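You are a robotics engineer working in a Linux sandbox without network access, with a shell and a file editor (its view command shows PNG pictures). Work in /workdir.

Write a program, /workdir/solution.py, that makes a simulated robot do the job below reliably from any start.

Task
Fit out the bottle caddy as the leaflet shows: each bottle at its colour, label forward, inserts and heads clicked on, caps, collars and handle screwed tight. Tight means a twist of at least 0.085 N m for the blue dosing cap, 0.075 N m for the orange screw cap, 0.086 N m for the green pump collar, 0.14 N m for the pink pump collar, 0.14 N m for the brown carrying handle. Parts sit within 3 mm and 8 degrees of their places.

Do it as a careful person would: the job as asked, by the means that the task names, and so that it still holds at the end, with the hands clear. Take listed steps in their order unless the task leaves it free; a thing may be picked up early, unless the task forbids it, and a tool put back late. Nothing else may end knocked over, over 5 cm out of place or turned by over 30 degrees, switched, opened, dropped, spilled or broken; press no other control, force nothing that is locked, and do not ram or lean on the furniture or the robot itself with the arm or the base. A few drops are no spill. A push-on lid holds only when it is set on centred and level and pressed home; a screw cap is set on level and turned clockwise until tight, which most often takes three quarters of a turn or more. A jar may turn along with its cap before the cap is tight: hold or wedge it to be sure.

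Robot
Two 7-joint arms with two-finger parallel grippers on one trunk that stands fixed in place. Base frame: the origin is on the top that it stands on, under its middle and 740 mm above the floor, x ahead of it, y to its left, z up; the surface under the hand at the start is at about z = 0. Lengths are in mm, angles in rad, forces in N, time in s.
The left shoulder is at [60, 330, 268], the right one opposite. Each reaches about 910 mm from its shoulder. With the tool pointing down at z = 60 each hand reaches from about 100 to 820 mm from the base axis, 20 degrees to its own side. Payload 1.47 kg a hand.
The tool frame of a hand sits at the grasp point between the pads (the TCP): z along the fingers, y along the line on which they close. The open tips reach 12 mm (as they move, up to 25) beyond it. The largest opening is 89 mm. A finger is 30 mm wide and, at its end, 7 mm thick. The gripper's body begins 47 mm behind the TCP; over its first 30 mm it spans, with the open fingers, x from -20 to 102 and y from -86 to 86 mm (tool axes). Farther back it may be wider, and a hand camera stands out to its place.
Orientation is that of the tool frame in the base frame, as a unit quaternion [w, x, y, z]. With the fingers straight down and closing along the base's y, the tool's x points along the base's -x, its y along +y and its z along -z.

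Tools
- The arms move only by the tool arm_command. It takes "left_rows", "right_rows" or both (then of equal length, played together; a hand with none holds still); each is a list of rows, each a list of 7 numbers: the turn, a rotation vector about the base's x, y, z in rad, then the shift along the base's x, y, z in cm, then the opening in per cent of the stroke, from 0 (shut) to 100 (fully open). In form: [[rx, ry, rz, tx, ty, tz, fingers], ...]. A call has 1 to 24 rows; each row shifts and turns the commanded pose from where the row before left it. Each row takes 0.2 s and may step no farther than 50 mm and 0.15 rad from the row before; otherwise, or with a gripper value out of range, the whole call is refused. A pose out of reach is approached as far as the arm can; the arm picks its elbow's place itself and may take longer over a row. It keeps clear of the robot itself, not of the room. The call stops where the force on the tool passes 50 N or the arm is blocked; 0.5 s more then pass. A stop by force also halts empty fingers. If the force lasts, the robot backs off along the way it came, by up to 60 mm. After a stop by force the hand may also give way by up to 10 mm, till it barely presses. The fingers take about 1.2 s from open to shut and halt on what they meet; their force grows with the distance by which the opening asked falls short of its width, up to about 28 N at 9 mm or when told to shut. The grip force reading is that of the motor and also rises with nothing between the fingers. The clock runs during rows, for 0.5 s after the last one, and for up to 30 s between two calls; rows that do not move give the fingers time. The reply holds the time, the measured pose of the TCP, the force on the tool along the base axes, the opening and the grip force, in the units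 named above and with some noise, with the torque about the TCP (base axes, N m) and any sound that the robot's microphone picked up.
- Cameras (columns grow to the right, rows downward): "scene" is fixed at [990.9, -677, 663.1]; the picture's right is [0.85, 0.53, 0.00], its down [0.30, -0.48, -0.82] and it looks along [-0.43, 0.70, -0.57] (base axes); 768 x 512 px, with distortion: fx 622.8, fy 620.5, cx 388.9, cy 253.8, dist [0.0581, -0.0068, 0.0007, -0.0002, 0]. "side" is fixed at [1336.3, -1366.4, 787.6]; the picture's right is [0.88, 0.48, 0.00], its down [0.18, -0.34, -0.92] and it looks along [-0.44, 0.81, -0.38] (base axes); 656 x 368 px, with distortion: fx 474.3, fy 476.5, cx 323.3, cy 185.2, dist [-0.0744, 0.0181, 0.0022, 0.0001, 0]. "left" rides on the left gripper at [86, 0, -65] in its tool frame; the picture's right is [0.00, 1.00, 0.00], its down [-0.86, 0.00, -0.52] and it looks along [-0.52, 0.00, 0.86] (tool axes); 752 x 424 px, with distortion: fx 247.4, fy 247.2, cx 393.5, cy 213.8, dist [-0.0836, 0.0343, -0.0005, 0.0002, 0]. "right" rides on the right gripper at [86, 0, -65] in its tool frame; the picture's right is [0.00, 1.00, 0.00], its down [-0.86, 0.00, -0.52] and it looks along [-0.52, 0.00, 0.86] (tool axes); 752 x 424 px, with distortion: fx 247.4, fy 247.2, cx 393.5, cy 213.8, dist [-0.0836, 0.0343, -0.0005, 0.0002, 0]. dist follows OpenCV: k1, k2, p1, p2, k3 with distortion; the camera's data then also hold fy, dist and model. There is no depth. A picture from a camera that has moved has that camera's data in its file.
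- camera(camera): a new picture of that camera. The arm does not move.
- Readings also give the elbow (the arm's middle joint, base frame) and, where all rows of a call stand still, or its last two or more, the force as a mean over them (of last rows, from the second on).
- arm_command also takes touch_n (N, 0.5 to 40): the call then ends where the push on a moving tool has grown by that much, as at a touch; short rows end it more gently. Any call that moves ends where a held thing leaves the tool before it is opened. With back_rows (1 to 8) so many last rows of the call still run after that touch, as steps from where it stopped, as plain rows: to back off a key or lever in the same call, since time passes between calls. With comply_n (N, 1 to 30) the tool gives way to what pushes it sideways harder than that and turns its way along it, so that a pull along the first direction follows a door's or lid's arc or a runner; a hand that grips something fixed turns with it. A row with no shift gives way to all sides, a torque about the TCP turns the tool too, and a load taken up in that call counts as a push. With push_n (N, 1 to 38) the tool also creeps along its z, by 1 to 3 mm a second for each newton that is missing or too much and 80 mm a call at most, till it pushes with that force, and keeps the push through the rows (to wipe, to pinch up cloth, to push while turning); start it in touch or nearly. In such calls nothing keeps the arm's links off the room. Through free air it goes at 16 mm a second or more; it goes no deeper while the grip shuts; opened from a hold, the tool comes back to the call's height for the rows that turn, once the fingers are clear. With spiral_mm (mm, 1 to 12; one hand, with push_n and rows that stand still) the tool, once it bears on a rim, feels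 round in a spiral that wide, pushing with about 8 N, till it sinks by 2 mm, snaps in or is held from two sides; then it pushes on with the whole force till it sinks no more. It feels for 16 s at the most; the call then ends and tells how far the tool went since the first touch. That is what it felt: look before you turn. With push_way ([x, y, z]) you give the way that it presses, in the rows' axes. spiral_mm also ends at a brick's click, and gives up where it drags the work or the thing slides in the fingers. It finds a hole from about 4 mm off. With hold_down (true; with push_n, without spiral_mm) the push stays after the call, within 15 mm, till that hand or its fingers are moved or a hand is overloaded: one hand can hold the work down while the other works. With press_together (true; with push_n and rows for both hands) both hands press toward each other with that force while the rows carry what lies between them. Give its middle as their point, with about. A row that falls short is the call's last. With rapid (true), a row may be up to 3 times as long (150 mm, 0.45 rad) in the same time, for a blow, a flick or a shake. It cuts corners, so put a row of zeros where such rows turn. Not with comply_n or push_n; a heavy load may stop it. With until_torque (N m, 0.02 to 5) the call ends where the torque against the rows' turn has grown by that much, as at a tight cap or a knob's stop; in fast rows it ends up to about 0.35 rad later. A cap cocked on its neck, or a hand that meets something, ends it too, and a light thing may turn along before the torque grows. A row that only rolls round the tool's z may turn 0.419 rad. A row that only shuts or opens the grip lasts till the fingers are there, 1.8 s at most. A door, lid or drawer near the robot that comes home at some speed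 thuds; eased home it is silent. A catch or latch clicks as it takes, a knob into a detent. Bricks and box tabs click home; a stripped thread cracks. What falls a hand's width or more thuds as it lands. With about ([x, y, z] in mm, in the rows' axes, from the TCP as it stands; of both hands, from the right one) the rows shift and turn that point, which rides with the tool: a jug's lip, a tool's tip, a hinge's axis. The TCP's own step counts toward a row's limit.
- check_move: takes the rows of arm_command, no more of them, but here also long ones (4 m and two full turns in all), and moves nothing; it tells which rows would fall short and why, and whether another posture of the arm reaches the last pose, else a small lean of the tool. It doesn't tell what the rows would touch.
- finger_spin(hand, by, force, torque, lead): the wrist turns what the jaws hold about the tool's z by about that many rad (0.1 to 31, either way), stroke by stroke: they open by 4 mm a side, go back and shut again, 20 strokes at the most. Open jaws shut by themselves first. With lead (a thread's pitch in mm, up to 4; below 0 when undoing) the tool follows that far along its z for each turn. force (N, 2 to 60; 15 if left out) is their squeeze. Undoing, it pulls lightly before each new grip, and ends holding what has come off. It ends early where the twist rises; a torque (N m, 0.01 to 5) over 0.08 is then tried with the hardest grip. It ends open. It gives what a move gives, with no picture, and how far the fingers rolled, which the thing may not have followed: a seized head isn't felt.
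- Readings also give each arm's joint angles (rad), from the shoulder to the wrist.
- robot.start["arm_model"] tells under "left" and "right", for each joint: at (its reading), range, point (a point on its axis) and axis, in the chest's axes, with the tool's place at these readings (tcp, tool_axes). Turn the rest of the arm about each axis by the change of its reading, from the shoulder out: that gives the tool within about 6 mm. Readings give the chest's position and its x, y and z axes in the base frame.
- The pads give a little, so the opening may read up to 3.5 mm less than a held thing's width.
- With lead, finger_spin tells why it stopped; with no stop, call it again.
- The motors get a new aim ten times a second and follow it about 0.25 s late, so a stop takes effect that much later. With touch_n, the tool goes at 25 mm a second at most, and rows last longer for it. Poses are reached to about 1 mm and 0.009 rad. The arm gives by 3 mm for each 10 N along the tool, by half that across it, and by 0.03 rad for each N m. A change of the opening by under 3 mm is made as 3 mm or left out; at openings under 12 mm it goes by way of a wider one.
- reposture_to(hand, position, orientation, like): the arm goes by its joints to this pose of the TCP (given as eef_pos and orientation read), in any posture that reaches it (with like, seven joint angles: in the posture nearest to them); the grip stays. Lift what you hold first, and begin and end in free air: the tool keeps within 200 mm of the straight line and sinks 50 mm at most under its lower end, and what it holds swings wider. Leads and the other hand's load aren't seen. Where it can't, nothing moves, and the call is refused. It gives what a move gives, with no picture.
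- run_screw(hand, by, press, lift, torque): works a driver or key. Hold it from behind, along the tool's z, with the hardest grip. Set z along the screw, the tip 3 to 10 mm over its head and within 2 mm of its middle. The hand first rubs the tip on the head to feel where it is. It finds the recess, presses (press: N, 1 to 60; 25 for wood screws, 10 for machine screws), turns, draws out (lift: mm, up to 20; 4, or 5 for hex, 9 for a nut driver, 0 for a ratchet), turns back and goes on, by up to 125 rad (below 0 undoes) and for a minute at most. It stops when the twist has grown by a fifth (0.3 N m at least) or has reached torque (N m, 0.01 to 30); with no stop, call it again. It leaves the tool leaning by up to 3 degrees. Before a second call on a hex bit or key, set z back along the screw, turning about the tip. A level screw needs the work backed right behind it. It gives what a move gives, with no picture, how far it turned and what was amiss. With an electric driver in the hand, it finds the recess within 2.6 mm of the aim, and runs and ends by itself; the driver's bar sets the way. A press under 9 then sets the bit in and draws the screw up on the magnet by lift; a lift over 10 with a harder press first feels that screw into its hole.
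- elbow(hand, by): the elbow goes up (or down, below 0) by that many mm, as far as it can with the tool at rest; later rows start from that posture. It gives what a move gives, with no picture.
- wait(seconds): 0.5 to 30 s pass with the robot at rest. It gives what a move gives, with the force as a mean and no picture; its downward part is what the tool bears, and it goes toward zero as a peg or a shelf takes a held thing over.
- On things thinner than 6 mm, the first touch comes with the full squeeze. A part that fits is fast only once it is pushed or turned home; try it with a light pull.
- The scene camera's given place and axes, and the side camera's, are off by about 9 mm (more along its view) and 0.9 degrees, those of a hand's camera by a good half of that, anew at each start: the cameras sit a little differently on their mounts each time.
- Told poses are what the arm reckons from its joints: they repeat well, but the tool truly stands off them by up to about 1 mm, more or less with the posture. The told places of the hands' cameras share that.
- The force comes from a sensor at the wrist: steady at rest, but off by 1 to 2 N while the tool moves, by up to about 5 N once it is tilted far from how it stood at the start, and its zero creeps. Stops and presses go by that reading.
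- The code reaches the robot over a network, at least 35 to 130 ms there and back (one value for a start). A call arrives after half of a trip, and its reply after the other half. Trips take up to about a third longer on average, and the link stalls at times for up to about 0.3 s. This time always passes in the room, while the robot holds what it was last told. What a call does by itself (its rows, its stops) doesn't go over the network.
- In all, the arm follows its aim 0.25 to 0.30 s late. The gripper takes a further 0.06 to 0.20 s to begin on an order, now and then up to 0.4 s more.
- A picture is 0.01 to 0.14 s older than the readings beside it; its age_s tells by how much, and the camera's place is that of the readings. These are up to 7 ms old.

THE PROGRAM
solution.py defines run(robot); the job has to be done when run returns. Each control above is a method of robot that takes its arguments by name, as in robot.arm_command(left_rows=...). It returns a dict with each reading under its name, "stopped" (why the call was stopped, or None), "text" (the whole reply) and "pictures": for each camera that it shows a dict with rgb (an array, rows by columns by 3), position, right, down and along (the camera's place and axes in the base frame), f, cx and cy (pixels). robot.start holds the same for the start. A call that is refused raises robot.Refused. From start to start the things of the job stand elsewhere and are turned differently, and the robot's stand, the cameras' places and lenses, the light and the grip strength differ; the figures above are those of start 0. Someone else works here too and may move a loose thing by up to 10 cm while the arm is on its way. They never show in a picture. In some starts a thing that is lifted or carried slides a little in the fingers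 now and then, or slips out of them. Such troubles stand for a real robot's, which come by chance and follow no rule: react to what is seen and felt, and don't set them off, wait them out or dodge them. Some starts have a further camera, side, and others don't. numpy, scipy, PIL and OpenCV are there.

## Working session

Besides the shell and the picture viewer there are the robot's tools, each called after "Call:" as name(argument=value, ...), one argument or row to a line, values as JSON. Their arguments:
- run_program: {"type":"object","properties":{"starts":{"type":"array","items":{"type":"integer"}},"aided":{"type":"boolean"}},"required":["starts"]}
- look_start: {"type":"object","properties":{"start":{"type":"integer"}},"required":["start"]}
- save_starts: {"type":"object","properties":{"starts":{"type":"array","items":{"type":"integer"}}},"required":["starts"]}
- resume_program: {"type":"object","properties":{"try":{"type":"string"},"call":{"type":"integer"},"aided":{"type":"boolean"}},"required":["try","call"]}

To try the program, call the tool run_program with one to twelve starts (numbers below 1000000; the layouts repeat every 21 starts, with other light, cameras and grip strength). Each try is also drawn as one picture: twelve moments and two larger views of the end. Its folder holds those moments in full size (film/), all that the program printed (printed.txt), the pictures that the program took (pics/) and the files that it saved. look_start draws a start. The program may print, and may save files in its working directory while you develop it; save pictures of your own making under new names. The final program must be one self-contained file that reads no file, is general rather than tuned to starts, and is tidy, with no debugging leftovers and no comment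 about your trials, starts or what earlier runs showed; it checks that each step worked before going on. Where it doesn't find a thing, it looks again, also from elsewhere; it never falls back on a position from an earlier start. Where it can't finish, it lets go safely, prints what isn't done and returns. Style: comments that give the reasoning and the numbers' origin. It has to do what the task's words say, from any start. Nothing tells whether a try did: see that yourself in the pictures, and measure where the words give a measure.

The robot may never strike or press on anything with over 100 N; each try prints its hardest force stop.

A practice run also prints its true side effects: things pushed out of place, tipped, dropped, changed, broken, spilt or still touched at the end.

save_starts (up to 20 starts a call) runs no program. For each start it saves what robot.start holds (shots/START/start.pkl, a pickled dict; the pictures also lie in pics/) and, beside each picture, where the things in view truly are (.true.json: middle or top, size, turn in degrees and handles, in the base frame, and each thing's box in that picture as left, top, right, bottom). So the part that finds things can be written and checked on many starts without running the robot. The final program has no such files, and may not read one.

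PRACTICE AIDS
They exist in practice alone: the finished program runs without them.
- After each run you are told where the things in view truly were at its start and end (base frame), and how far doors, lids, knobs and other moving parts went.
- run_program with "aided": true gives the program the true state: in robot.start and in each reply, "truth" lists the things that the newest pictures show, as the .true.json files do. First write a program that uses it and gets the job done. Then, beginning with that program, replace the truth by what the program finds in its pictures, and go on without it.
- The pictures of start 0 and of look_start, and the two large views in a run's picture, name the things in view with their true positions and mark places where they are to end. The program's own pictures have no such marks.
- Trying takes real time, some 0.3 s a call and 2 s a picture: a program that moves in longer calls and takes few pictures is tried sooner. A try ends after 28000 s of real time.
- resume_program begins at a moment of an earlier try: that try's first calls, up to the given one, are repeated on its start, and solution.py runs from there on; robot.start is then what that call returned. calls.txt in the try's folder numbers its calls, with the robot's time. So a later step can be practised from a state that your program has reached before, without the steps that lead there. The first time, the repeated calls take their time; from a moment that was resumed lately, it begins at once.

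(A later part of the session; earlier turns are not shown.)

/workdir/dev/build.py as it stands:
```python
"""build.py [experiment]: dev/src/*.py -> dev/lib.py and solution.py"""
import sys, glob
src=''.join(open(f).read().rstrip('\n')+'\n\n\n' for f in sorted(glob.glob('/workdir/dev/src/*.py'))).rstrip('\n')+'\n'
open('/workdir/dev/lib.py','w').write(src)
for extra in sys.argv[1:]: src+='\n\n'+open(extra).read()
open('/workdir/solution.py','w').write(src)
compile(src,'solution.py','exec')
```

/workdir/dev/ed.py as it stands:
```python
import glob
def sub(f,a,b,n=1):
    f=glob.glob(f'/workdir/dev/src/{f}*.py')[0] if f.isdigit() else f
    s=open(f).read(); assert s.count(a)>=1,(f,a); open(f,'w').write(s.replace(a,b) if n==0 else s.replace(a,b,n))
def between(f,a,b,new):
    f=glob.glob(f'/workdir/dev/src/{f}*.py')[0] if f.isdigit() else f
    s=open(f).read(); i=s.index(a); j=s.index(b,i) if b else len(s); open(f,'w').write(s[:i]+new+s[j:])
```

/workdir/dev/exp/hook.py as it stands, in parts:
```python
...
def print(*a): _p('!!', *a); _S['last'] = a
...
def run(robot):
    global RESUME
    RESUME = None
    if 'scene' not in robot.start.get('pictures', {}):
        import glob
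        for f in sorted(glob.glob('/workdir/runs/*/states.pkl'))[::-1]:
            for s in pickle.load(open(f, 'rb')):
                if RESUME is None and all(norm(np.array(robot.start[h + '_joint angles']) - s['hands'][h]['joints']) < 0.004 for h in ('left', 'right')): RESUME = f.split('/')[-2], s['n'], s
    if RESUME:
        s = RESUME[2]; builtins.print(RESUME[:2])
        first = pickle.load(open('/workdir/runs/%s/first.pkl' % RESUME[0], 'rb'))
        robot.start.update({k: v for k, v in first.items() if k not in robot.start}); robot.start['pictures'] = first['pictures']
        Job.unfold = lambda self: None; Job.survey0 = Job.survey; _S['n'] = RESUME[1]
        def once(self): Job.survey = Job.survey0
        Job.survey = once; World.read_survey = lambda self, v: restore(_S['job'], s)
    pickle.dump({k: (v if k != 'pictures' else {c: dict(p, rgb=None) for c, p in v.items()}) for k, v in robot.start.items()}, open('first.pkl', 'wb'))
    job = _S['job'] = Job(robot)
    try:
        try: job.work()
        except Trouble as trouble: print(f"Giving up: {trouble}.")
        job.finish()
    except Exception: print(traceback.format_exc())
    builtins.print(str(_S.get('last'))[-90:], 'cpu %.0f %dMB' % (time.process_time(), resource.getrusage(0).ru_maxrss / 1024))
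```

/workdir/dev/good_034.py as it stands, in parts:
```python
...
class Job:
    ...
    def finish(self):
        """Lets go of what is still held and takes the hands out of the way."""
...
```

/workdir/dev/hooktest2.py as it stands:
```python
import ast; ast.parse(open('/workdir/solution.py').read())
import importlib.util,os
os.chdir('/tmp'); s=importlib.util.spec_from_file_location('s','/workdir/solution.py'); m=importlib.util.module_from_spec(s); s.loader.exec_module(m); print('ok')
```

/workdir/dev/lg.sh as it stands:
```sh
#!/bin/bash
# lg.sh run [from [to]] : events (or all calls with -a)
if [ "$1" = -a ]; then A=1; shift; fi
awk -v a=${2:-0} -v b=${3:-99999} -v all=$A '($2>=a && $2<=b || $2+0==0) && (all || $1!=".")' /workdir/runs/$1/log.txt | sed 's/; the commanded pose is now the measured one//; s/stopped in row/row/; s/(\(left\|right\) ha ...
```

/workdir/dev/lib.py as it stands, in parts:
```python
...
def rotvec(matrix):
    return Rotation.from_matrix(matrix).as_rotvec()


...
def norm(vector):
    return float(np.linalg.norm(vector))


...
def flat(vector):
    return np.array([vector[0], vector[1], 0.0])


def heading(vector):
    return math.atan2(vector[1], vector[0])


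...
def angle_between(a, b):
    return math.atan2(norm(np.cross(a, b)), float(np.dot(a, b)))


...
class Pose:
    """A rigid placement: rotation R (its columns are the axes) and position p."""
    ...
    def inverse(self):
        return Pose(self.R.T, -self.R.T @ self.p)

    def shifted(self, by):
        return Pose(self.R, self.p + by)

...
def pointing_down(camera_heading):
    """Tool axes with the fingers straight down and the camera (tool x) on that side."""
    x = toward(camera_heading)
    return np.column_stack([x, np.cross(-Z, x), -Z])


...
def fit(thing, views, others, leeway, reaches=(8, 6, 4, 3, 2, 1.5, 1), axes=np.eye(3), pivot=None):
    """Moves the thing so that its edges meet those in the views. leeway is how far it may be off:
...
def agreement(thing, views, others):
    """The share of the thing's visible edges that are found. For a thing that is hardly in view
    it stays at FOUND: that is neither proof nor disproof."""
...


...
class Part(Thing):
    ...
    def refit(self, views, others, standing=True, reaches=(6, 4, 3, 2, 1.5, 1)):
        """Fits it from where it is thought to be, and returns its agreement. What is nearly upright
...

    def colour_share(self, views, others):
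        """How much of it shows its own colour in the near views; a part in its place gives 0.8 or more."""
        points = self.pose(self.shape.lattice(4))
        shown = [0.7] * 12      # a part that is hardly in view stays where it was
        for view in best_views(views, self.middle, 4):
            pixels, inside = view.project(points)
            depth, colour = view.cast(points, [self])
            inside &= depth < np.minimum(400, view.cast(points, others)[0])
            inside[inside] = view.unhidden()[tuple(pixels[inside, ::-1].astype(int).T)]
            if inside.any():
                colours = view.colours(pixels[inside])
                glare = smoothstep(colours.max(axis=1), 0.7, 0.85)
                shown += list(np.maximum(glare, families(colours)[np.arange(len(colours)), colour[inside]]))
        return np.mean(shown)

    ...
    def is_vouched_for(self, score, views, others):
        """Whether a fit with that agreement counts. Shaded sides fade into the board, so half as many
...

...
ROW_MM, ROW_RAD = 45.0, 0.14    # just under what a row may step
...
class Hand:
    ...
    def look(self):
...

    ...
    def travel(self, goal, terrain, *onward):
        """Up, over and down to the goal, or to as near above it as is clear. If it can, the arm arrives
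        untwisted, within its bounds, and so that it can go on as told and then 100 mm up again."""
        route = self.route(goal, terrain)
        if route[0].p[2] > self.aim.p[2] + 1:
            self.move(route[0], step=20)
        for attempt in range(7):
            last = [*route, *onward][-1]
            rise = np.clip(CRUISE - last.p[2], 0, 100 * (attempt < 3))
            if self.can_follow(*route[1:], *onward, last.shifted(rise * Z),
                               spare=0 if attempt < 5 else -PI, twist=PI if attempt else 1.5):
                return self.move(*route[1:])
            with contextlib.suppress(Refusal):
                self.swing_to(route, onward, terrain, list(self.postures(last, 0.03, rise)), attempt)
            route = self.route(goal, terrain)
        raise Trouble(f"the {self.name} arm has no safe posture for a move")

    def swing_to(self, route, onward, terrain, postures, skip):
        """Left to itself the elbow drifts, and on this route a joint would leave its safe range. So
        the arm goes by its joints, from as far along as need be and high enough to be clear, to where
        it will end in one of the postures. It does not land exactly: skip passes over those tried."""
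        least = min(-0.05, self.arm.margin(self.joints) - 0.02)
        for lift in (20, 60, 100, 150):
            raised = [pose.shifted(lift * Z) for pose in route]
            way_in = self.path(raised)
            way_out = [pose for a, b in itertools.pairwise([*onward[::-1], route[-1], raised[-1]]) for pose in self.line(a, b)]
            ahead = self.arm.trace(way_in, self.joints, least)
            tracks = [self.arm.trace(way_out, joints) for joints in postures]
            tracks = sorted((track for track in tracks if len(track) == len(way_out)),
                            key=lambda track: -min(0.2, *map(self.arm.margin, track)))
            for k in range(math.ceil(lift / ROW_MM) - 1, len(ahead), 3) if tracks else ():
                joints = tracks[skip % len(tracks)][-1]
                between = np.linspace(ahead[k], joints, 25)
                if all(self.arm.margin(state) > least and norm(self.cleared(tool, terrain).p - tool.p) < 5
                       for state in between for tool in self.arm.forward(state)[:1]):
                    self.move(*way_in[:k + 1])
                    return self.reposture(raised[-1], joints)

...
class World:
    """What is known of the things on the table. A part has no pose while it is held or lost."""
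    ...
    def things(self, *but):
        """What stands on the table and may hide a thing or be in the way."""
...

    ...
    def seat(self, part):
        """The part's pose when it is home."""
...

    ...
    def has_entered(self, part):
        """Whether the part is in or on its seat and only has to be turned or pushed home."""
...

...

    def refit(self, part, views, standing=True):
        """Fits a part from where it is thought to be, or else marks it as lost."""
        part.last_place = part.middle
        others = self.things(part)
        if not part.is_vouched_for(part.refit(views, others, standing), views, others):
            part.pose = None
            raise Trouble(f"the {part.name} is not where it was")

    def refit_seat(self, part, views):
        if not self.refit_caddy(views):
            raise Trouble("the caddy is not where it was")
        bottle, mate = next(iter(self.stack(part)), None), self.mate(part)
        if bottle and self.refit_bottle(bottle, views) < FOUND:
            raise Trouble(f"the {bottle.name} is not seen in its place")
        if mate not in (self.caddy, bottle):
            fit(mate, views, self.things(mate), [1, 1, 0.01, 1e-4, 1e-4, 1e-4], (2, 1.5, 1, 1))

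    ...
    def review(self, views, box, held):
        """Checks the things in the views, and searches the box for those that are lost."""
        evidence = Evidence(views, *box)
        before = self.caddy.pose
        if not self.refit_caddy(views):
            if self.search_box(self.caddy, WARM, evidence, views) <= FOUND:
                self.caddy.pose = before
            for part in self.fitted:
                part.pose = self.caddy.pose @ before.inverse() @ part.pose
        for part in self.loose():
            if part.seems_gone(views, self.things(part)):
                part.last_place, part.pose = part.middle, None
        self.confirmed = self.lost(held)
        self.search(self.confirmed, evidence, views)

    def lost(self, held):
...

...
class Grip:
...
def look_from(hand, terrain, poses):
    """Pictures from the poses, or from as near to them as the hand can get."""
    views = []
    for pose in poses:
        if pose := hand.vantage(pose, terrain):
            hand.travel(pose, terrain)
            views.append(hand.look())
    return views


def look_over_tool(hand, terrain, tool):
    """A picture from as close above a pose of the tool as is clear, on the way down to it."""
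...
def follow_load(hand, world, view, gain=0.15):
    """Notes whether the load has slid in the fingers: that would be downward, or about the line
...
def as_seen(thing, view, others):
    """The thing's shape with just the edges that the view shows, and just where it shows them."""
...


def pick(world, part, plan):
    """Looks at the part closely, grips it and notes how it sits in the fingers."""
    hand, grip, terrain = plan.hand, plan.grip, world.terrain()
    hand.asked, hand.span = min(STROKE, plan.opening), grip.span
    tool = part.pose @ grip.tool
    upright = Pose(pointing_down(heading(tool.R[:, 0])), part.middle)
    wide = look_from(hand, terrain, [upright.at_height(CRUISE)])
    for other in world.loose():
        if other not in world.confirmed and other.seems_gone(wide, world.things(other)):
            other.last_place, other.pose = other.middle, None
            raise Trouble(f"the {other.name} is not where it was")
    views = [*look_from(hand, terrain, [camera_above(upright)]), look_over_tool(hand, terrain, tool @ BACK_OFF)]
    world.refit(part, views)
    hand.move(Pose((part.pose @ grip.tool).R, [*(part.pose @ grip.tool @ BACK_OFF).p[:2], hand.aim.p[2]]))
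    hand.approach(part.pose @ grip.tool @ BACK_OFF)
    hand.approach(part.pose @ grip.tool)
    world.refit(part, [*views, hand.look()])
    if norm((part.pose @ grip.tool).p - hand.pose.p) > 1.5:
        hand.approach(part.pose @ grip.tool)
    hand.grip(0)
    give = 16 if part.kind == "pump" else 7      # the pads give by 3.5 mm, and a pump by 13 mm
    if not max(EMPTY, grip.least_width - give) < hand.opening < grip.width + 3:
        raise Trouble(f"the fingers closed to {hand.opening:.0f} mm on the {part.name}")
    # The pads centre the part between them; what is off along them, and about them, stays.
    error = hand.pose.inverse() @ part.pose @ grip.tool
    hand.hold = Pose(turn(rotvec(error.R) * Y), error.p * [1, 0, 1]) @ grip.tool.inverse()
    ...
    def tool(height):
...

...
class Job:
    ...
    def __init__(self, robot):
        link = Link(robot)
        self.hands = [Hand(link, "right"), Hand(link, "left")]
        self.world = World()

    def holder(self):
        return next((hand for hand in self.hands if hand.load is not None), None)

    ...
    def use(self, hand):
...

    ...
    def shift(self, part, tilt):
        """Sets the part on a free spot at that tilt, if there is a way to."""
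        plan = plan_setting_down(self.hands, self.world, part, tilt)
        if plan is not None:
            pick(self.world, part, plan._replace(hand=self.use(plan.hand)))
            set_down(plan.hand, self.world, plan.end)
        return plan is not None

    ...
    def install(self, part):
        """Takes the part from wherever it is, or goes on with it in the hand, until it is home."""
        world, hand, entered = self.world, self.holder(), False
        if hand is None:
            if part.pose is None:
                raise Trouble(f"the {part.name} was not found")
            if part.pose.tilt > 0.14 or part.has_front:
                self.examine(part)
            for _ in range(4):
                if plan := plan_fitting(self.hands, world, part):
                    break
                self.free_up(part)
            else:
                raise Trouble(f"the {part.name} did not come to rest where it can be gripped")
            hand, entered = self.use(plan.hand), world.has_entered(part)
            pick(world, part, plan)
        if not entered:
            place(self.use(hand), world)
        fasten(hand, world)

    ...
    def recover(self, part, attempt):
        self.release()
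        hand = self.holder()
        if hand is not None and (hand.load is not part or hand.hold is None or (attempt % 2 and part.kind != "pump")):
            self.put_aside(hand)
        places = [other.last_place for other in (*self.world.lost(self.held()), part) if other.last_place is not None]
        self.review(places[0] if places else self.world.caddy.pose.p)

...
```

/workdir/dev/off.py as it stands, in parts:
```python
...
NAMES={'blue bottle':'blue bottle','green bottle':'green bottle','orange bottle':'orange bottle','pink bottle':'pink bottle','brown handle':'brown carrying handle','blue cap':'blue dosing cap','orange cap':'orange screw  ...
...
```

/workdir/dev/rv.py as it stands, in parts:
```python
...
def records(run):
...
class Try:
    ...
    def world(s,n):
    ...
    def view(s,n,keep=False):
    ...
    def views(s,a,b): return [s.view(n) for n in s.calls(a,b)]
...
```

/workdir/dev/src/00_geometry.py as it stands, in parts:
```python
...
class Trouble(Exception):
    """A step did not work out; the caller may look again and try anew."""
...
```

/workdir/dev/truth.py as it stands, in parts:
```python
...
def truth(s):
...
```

```bash
cd /workdir; W=150 bash dev/lg.sh -a 034_start44 1117 1128 | head -30; grep -n "reposture" runs/034_start44/calls.txt | sed -n '$p' | cut -c1-400; sed -n '1118,1124p' runs/034_start44/calls.txt | cut -c1-300; grep -c '^~~' runs/034_*/log.txt; cat > dev/slides.py <<'E'
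from rv import *
for d in sorted(glob.glob('/workdir/runs/%s*'%sys.argv[1])):
    run=d.split('/')[-1]; prev=None; out=[]
    for r in records(run):
        h=r['hands'][r['hand']]
        if not h['load']: prev=None; continue
        t=r['truth'].get(NAMES[h['load']])
        if not t: continue
        T=Pose(*r['tool']); c=T.inverse()(np.array(t['centre'],float))
        if prev and prev[0]==h['load'] and norm(c-prev[1])>2.3: out.append('%s %d-%d tool%s lean%.0f t%d>%d'%(h['load'],prev[2],r['n'],np.round(c-prev[1]).astype(int),np.degrees(angle_between(T.axis,-Z)),prev[3],t['tilt']))
        prev=(h['load'],c,r['n'],t['tilt'])
    print(run,'; '.join(out))
E
cd dev; python slides.py 033; python slides.py 034
```

```text
. 1117 1521s camera right
< 1117 1521s follow_load right 0.74>0.85 d[1.1 0.1 -1.1] r[-0.9 -1.5 -0.9] err[-1.0 -0.6 -1.3] t87/84 y-114/-81
> 1117 1521s set_down right
. 1118 1522s r arm 3 [614.6 18.5 77.1] F [-0.1 0.6 -0.1] Tz-0.080 o16.0 j1 0.62 j7 2.22 
. 1119 1523s r arm 1 [614.9 18.3 96.7] F [-0.1 0.5 0.4] Tz-0.070 o16.0 j1 0.61 j7 2.18 
~~ 1119 1523s reposture_to was refused: it found no way there; nothing moved [0.62, 0.15, -0.53, 2.23, -0.67, 0.96, -1.05]
. 1120 1524s r arm 1 [615.4 18.9 117.4] F [0.0 0.6 -0.1] Tz-0.080 o16.0 j1 0.61 j7 2.14 
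~~ 1120 1524s reposture_to was refused: it found no way there; nothing moved [0.94, 0.2, -0.88, 2.23, -0.59, 0.92, -1.1]
. 1121 1525s r arm 1 [615.0 17.9 137.2] F [0.5 0.4 0.0] Tz-0.090 o16.0 j1 0.60 j7 2.10 
~~ 1121 1525s reposture_to was refused: it found no way there; nothing moved [0.41, 0.14, -0.32, 2.22, -0.7, 0.98, -1.02]
. 1122 1526s r arm 1 [615.0 18.0 157.0] F [0.0 0.3 0.0] Tz-0.060 o16.0 j1 0.60 j7 2.06 
~~ 1122 1526s reposture_to was refused: it found no way there; nothing moved [1.31, 0.4, -1.28, 2.25, -0.31, 0.82, -1.3]
. 1123 1527s r arm 1 [615.2 19.0 177.1] F [0.1 0.2 0.3] Tz-0.050 o16.0 j1 0.59 j7 2.02 
~~ 1123 1527s reposture_to was refused: it found no way there; nothing moved [0.62, 0.15, -0.53, 2.23, -0.67, 0.96, -1.05]
. 1124 1528s r arm 1 [614.7 18.6 196.5] F [0.2 0.1 0.2] Tz-0.030 o16.0 j1 0.59 j7 1.98 
~~ 1124 1528s reposture_to was refused: it found no way there; nothing moved [0.94, 0.2, -0.88, 2.23, -0.59, 0.92, -1.1]
. 1125 1529s r arm 1 [614.9 18.8 217.8] F [0.3 0.1 0.5] Tz-0.040 o16.0 j1 0.59 j7 1.94 
. 1126 1534s r rep 0 [511.0 -398.8 138.7] F [0.4 0.3 0.2] Tz-0.020 o15.6 j1 0.36 j7 -1.02 
!! 1126 1534s brown handle: the right arm has no safe posture for a move
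> 1126 1534s recover brown handle
> 1126 1534s review
. 1127 1536s r arm 7 [486.0 -366.8 230.4] F [0.2 0.4 -0.3] Tz-0.020 o15.6 j1 0.31 j7 -2.28 
. 1128 1536s r arm 1 [486.0 -367.0 230.3] F [-0.1 0.4 -0.1] Tz-0.020 o15.6 j1 0.31 j7 -2.27 
1137:1137 1547.8 s reposture_to
1118 1522.3 s arm_command
1119 1523.1 s arm_command
1120 1524.2 s arm_command
1121 1525.1 s arm_command
1122 1526.0 s arm_command
1123 1526.9 s arm_command
1124 1527.8 s arm_command
runs/034_start16/log.txt:0
runs/034_start20/log.txt:0
runs/034_start34/log.txt:0
runs/034_start43/log.txt:0
runs/034_start44/log.txt:6
runs/034_start45/log.txt:0
runs/034_start46/log.txt:0
runs/034_start47/log.txt:0
runs/034_start49/log.txt:0
runs/034_start54/log.txt:0
033_start10 blue bottle 365-369 tool[-1  0  3] lean0 t0>0; blue insert 489-495 tool[-2 -1  0] lean43 t40>13; green collar 906-910 tool[ 0  1 -3] lean0 t0>0; brown handle 1162-1166 tool[ 2 -1  5] lean50 t85>1
033_start14 brown handle 1216-1222 tool[2 1 2] lean33 t87>2
033_start15 
033_start16 
033_start17 orange bottle 157-161 tool[ 0 -1  6] lean0 t0>0; blue bottle 289-295 tool[-1  0  5] lean35 t90>0
033_start19 brown handle 1264-1270 tool[-3 -1  1] lean51 t85>0
033_start20 pink pump 658-662 tool[-3  2 -1] lean50 t85>2; brown handle 1690-1696 tool[2 1 1] lean33 t87>0
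033_start24 
033_start33 blue bottle 98-102 tool[-2 -1 -1] lean0 t1>1; brown handle 1211-1216 tool[ 2 -4  1] lean32 t87>1
033_start34 pink pump 698-707 tool[-1  2  1] lean56 t3>1
034_start16 orange bottle 231-235 tool[-2 -2  0] lean0 t0>0
034_start20 pink pump 789-793 tool[-3  0 -1] lean50 t85>2
034_start34 pink bottle 212-216 tool[ 0 -2  6] lean0 t0>0; orange bottle 362-365 tool[0 0 5] lean0 t0>0; orange bottle 603-606 tool[-2  1  0] lean18 t0>18
034_start43 
034_start44 green bottle 156-160 tool[-2  2  3] lean0 t0>0; orange bottle 218-222 tool[-1  0  5] lean0 t0>0; pink pump 692-696 tool[ 1 -2 -1] lean34 t83>2; green head 956-961 tool[-1 -2  5] lean0 t0>0; brown handle 1117-1129 tool[2 1 4] lean0 t84>35; brown handle 1132-1135 tool[-2  0  3] lean0 t35>37; brown handle 1135-1140 tool[1 2 4] lean0 t37>38; brown handle 1140-1143 tool[-1 -3  0] lean35 t38>2
034_start45 
034_start46 pink bottle 215-219 tool[-1 -1  5] lean0 t0>0; blue bottle 319-323 tool[-3  1  1] lean0 t0>0
034_start47 brown handle 1192-1196 tool[5 0 3] lean53 t87>1
034_start49 blue insert 344-350 tool[ 0 -3  1] lean19 t25>6; pink pump 706-710 tool[ 1  1 -2] lean56 t83>0
034_start54 brown handle 1149-1153 tool[ 0  0 -2] lean39 t90>1
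```

```bash
cd /workdir/dev; cp lib.py lib_old.py; cat > e1.py <<'E'
from ed import *
between('50','def follow_load(','def as_seen(','''def follow_load(hand, world, view, gain=0.15):
    """Notes whether the load has slid out along the fingers, or else shifted or turned between the
    pads. A single view is unsure of distances, so only a change that gains so much agreement counts."""
    load, part, others = view.load, hand.load, world.things()
    load.shape, slides = hand.load_seen, []
    for slide in range(13):
        load.pose = view.tool @ hand.hold.shifted(slide * Z)
        slides.append((agreement(load, [view], others), load.pose))
    before, load.pose = max(slides[:1] + [pair for pair in slides if pair[0] > slides[0][0] + gain], key=lambda pair: pair[0])
    hand.hold = view.tool.inverse() @ load.pose
    after = fit(load, [view], others, [1.5, 0.5, 3, 0.03, 0.1, 0.1 if part.has_front else 0.002],
                axes=pointing_down(heading(view.tool.R[:, 0])), pivot=Z * np.clip(hand.hold.inverse()(Z * 15)[2], 0, part.shape.height))
    if after > before + gain:
        hand.hold = view.tool.inverse() @ load.pose
    load.pose = view.tool @ hand.hold


''')
E
python e1.py; python build.py exp/hook.py; cat > t_follow.py <<'E'
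from rv import *
import lib_old, re
for d in sorted(sum([glob.glob('/workdir/runs/%s*'%a) for a in sys.argv[1:]],[])):
    run=d.split('/')[-1]; T=Try(run)
    ns=[int(l.split()[1]) for l in open(d+'/log.txt') if l.startswith('<') and 'follow_load' in l]
    picks=[int(l.split()[1]) for l in open(d+'/log.txt') if l.startswith('>') and ' pick ' in l]
    last=-1; cnt=0
    for n in ns:
        new=any(last<=p<n for p in picks); last=n; w=T.world(n); res=[]
        if new: S={}; cnt=0
        cnt+=1
        if cnt>4: continue
        for key,f in (('old',lib_old.follow_load),('new',follow_load)):
            v=T.view(n); h=v.hand
            if new: h.load_seen=h.load.shape; f(h,w,v,0.2); S[key]=[h.hold,as_seen(v.load,v,w.things())]
            else:
                h.hold,h.load_seen=S[key]; v.load.pose=v.tool@h.hold; f(h,w,v); S[key][0]=h.hold
            v.load.shape=S[key][1]; res.append((v.tool@h.hold,agreement(v.load,[v],w.things())))
        a,b=res[0][0],res[1][0]; p=h.load; t=v.truth.get(NAMES[p.name])
        if t and (norm(a(p.shape.middle)-b(p.shape.middle))>1 or norm(rotvec(a.R@b.R.T))>0.025):
            mid=(p.shape.low+p.shape.high)/2
            print(run[2:].replace('_start',':'),n,p.name,'L%.0f'%np.degrees(angle_between(v.tool.axis,-Z)),*['| %.2f %s t%.0f'%(s,np.round(P(mid)-t['centre'],0).astype(int),np.degrees(P.tilt)) for P,s in res],'true t',t['tilt'],flush=True)
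E
(python t_follow.py 033 > /tmp/f1.txt 2>&1 & python t_follow.py 034 > /tmp/f2.txt 2>&1; wait); cat /tmp/f1.txt /tmp/f2.txt
```

```text
3:17 295 blue bottle L35 | 0.81 [ 0  0 -1] t1 | 0.67 [ 0  0 -1] t1 true t 0
3:17 1068 green head L49 | 0.77 [0 1 5] t87 | 0.76 [0 0 2] t87 true t 89
3:17 1074 green head L26 | 0.20 [0 3 1] t12 | 0.29 [1 0 1] t12 true t 15
3:20 662 pink pump L50 | 0.64 [ 0 -1  4] t3 | 0.61 [ 0 -2  2] t3 true t 2
3:20 671 pink pump L53 | 0.75 [ 0 -1  4] t0 | 0.74 [ 0 -2  2] t0 true t 1
3:20 711 pink pump L52 | 0.65 [ 0 -1  4] t0 | 0.65 [ 0 -1  2] t0 true t 0
4:34 365 orange bottle L0 | 0.27 [-1  0  4] t0 | 0.70 [-1  0 -1] t0 true t 0
4:34 370 orange bottle L0 | 0.41 [0 1 2] t11 | 0.71 [ 0 -1 -2] t0 true t 0
4:34 409 orange bottle L11 | 0.56 [ 0  4 -1] t7 | 0.79 [ 0 -1 -1] t11 true t 11
4:49 719 pink pump L56 | 0.45 [ 0 -3 -1] t1 | 0.43 [-1 -4  0] t0 true t 0
```

```bash
cd /workdir/dev; grep -n "slides" src/50_skills.py | head -3; cat > t_last.py <<'E'
from rv import *
rows=[]
for d in sorted(sum([glob.glob('/workdir/runs/%s*'%a) for a in sys.argv[1:]],[])):
    run=d.split('/')[-1]; T=Try(run)
    for l in open(d+'/log.txt'):
        f=l.split()
        if f[0]=='<' and f[3]=='refit' and 'nv3' in l and int(f[1]) in T.R:
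            n=int(f[1]); w=T.world(n); p=w.parts[f[4]+' '+f[5]]; v=T.view(n)
            if p.pose is None or norm(flat(p.middle-w.seat(p).p))<10: continue
            rows.append((round(p.colour_share([v],w.things(p)),2),run[2:].replace('_start',':'),n,p.name))
rows.sort(); print(len(rows)); [print(*r) for r in rows[:16]]
E
python t_last.py 033 034
```

```text
48:    load.shape, slides = hand.load_seen, []
51:        slides.append((agreement(load, [view], others), load.pose))
52:    before, load.pose = max(slides[:1] + [pair for pair in slides if pair[0] > slides[0][0] + gain], key=lambda pair: pair[0])
363
0.11 4:47 391 orange insert
0.21 4:20 905 green collar
0.21 4:46 853 green collar
0.54 4:46 470 orange insert
0.62 4:46 1042 green head
0.67 3:15 1190 green head
0.67 3:19 741 pink pump
0.69 3:20 1479 green collar
0.71 3:17 869 green collar
0.71 3:33 647 green pump
0.71 4:45 810 pink pump
0.72 4:20 1087 green head
0.72 4:44 649 pink pump
0.72 4:44 953 green head
0.73 3:15 809 pink pump
0.73 4:49 1056 green head
```

```bash
cd /workdir/dev; cat > e1.py <<'E'
from ed import *
between('40','    def refit(self, part, views','    def refit_seat(','''    def refit(self, part, views, standing=True):
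        """Fits a part from where it is thought to be, or else marks it as lost."""
        others = self.things(part)
        if not part.is_vouched_for(part.refit(views, others, standing), views, others):
            raise part.lose()
        part.last_place = part.middle

''')
sub('40','''                part.last_place, part.pose = part.middle, None
        self.confirmed''','''                part.lose()
        self.confirmed''')
sub('26','''    def colour_share(''','''    def lose(self):
        """Forgets its pose, and returns the trouble that this is."""
        self.last_place, self.pose = self.middle, None
        return Trouble(f"the {self.name} is not where it was")

    def colour_share(''')
sub('50','''            other.last_place, other.pose = other.middle, None
            raise Trouble(f"the {other.name} is not where it was")
''','''            raise other.lose()
''')
sub('50','''    world.refit(part, [*views, hand.look()])
    if norm(''','''    views.append(hand.look())
    if part.colour_share(views[-1:], world.things(part)) < 0.4:     # less than elsewhere: the hand shades it
        raise part.lose()
    world.refit(part, views)
    if norm(''')
# travel: check once more after the last swing; later attempts swing from farther along
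sub('30','''        for attempt in range(7):
            last = [*route, *onward][-1]''','''        for attempt in range(10):
            last = [*route, *onward][-1]''')
sub('30','''            for k in range(math.ceil(lift / ROW_MM) - 1, len(ahead), 3) if tracks else ():
''','''            starts = range(math.ceil(lift / ROW_MM) - 1, len(ahead), 3) if tracks else ()
            for k in reversed(starts) if skip % 3 == 2 else starts:       # a long swing may be refused
''')
sub('60','''        self.world = World()

''','''        self.world = World()
        self.seatbound = None     # the part last gripped in a way that suits its seat

''')
sub('60','''        if plan is not None:
            pick(''','''        if plan is not None:
            self.seatbound = None
            pick(''')
sub('60','''            hand, entered = self.use(plan.hand), world.has_entered(part)
''','''            hand, entered, self.seatbound = self.use(plan.hand), world.has_entered(part), part
''')
sub('60','(hand.load is not part or hand.hold is None','(hand.load is not self.seatbound or hand.hold is None')
E
python e1.py; python build.py exp/hook.py; python hooktest2.py; cat src/00_geometry.py | head -60; cat src/24_calibrate.py
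```

```text
ok
"""Fit out the bottle caddy: bottles, inserts, caps, pumps, collars, heads, handle.

Lengths are in mm, angles in rad, forces in N. Everything is found with the two hand cameras by
fitting solid models of the parts to the pictures; each part is looked at again just before it is
gripped, in the fingers, and after it is fitted.
"""
import collections
import contextlib
import copy
import functools
import itertools
import math

import cv2
import numpy as np
from scipy import ndimage
from scipy.spatial import ConvexHull
from scipy.spatial.transform import Rotation

# ---------------------------------------------------------------------------------------------
# Geometry
# ---------------------------------------------------------------------------------------------

PI = math.pi
X, Y, Z = np.eye(3)


class Trouble(Exception):
    """A step did not work out; the caller may look again and try anew."""


class Refusal(Trouble):
    """The robot has turned a call down, and nothing has moved."""


def turn(rotvec):
    return Rotation.from_rotvec(np.array(rotvec, float)).as_matrix()


def rotvec(matrix):
    return Rotation.from_matrix(matrix).as_rotvec()


def wrap(angle):
    return (angle + PI) % (2 * PI) - PI


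def norm(vector):
    return float(np.linalg.norm(vector))


def unit(vector):
    return np.asarray(vector, float) / max(norm(vector), 1e-9)


def flat(vector):
    return np.array([vector[0], vector[1], 0.0])


def heading(vector):
# Straight stretches of the open fingers' outline as a hand camera sees it, in the tool frame:
# (x, y beyond the pad's face, z from the tip) of both ends, and a direction away from the finger.
FINGER_OUTLINE = np.array([[[-15, 0.25, -36], [-15, 0.25, -4], [0, -1, 0]],
                           [[-11, 0, 0], [11, 0, 0], [0, -1, 0]],
                           [[15, 2.5, 0], [15, 5.5, 0], [0, 0, 1]],
                           [[15, 7.7, -2], [15, 7.7, -9], [0, 1, 0]],
                           [[15, 8.55, -15], [15, 8.55, -34], [0, 1, 0]]], float)


class Fingers:
    """The fingers' outline in a hand's pictures. The brightest value of each pixel over several
    views leaves the black fingers on a light ground."""

    def __init__(self, views):
        self.view = copy.copy(views[0])
        self.view.rgb, self.view.tool = np.max([view.rgb for view in views], axis=0), Pose()
        shares = np.linspace(0, 1, 6)[:, None]
        rows = np.array([[a + share * (b - a) + [0, STROKE / 2, tip_reach(STROKE)], unit(b - a), away]
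                         for a, b, away in FINGER_OUTLINE for share in shares])
        self.points, self.along, self.away = np.moveaxis(np.vstack([rows, rows * [1, -1, 1]]), 1, 0)

    @property
    def across(self):
        across = np.cross(self.along, self.points - self.view.pose.p)
        return across * (np.sign((across * self.away).sum(axis=1)) / np.linalg.norm(across, axis=1))[:, None]

    def rough_shift(self):
        """The shift of the camera, within 15 mm, that lays the outline best on the picture."""
        shifts = (np.indices((21, 21, 21)).reshape(3, -1).T - 10) * 1.5
        outside, inside = (self.view.colours(self.view.project(self.points + way * self.across - shifts[:, None])[0]).sum(axis=2)
                           for way in (1, -1))
        return shifts[((outside - inside) / (outside + inside + 0.1)).mean(axis=1).argmax()]

    def measure(self, reach):
        """Offsets (mm) of the outline in the picture, and their weights."""
        colours, offsets, scale = self.view.profiles(self.points, self.along, self.across, reach)
        dark_inside = smoothstep(-colours[:, :-8].mean(axis=2), -0.45, -0.3)
        found, clarity = best_edges(colours, dark_inside, offsets, reach * scale)
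        return found / scale, clarity / 6 / 0.1 ** 2 / (1 + (found / scale / (0.4 * reach)) ** 2) ** 2


def balance_white(hand, views):
    """Most of what a camera sees of the table and the board is grey."""
    ground = np.indices((20, 40, 1)).reshape(3, -1).T * 20.0 + [300, -400, 4]
    hand.balance = np.ones(3)
    colours = np.vstack([view.colours(pixels[seen]) for view in views for pixels, seen in [view.project(ground)]])
    hand.balance = np.median(colours.mean(axis=1, keepdims=True) / (colours + 1e-3), axis=0)


def calibrate(views, things, reaches):
    """Fits the cameras' mounts to the fingers, and together with them the things, which lie flat
    at known heights. A mount is told to within about 6 mm and half a degree."""
    hands = list({view.hand.name: view.hand for view in views}.values())
    fingers = [Fingers([view for view in views if view.hand is hand]) for hand in hands]
    for hand, outline in zip(hands, fingers):
        if hand.mount is NOMINAL_MOUNT:
            hand.mount = NOMINAL_MOUNT.shifted(outline.rough_shift())
    for reach in reaches:
        prior = 1 / np.square([*[6, 6, 6, 0.008, 0.008, 0.008] * len(hands), *[30, 30, 1e-3, 1e-5, 1e-5, 0.3] * len(things)])
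        matrix, pull = np.diag(prior), np.zeros(len(prior))

        def add(J, weights, offsets, *blocks):
            columns = np.concatenate([np.arange(6) + 6 * k for k in blocks])
            matrix[np.ix_(columns, columns)] += J.T * weights @ J
            pull[columns] += J.T * weights @ offsets

        for h, (hand, outline) in enumerate(zip(hands, fingers)):
            told = np.r_[NOMINAL_MOUNT.p - hand.mount.p, rotvec(NOMINAL_MOUNT.R @ hand.mount.R.T)]
            pull[6 * h:6 * h + 6] += prior[:6] * told
            offsets, weights = outline.measure(min(reach, 2))
            add(-slopes(outline.points, outline.across, hand.mount.p), weights, offsets, h)
            for view, (t, thing) in itertools.product(views, enumerate(things)):
                if view.hand is hand:
                    edges = Edges(view, thing, [other for other in things if other is not thing], reach)
                    J = np.hstack([-slopes(view.tool.inverse()(edges.points), edges.across @ view.tool.R, hand.mount.p),
                                   slopes(edges.points, edges.across, thing.middle)])
                    add(J, edges.weights(reach), edges.offset, h, len(hands) + t)
        changes = np.linalg.solve(matrix, pull).reshape(-1, 6)
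        for hand, change in zip(hands, changes):
            hand.mount = hand.mount.turned(change[3:]).shifted(change[:3])
        for thing, change in zip(things, changes[len(hands):]):
            thing.pose = thing.pose.turned(change[3:], thing.middle).shifted(change[:3])
```

```bash
cd /workdir/dev; cat > e1.py <<'E'
from ed import *
sub('60','''        print(f"Giving up: {trouble}.")
    job.finish()''','''        print(f"Giving up: {trouble}.")
    finally:
        job.finish()''')
E
python e1.py; python build.py; timeout 500 python mock.py 2 9 19 | cut -c1-100; python build.py exp/hook.py; python hooktest2.py
```

```text
blue bottle: the blue bottle is not where it was
blue bottle: the blue bottle was not found
FAIL Trouble('the blue bottle could not be fitted')
2 t194 cpu3 8 44 160 j1 0.23 j7 2.57  
blue bottle: the blue bottle is not where it was
blue bottle: the blue bottle was not found
FAIL Trouble('the blue bottle could not be fitted')
9 t195 cpu3 11 44 165 j1 0.16 j7 2.67  
green bottle: the green bottle is not where it was
green bottle: the green bottle was not found
FAIL Trouble('the green bottle could not be fitted')
19 t195 cpu3 10 44 163 j1 0.21 j7 2.48  
ok
```

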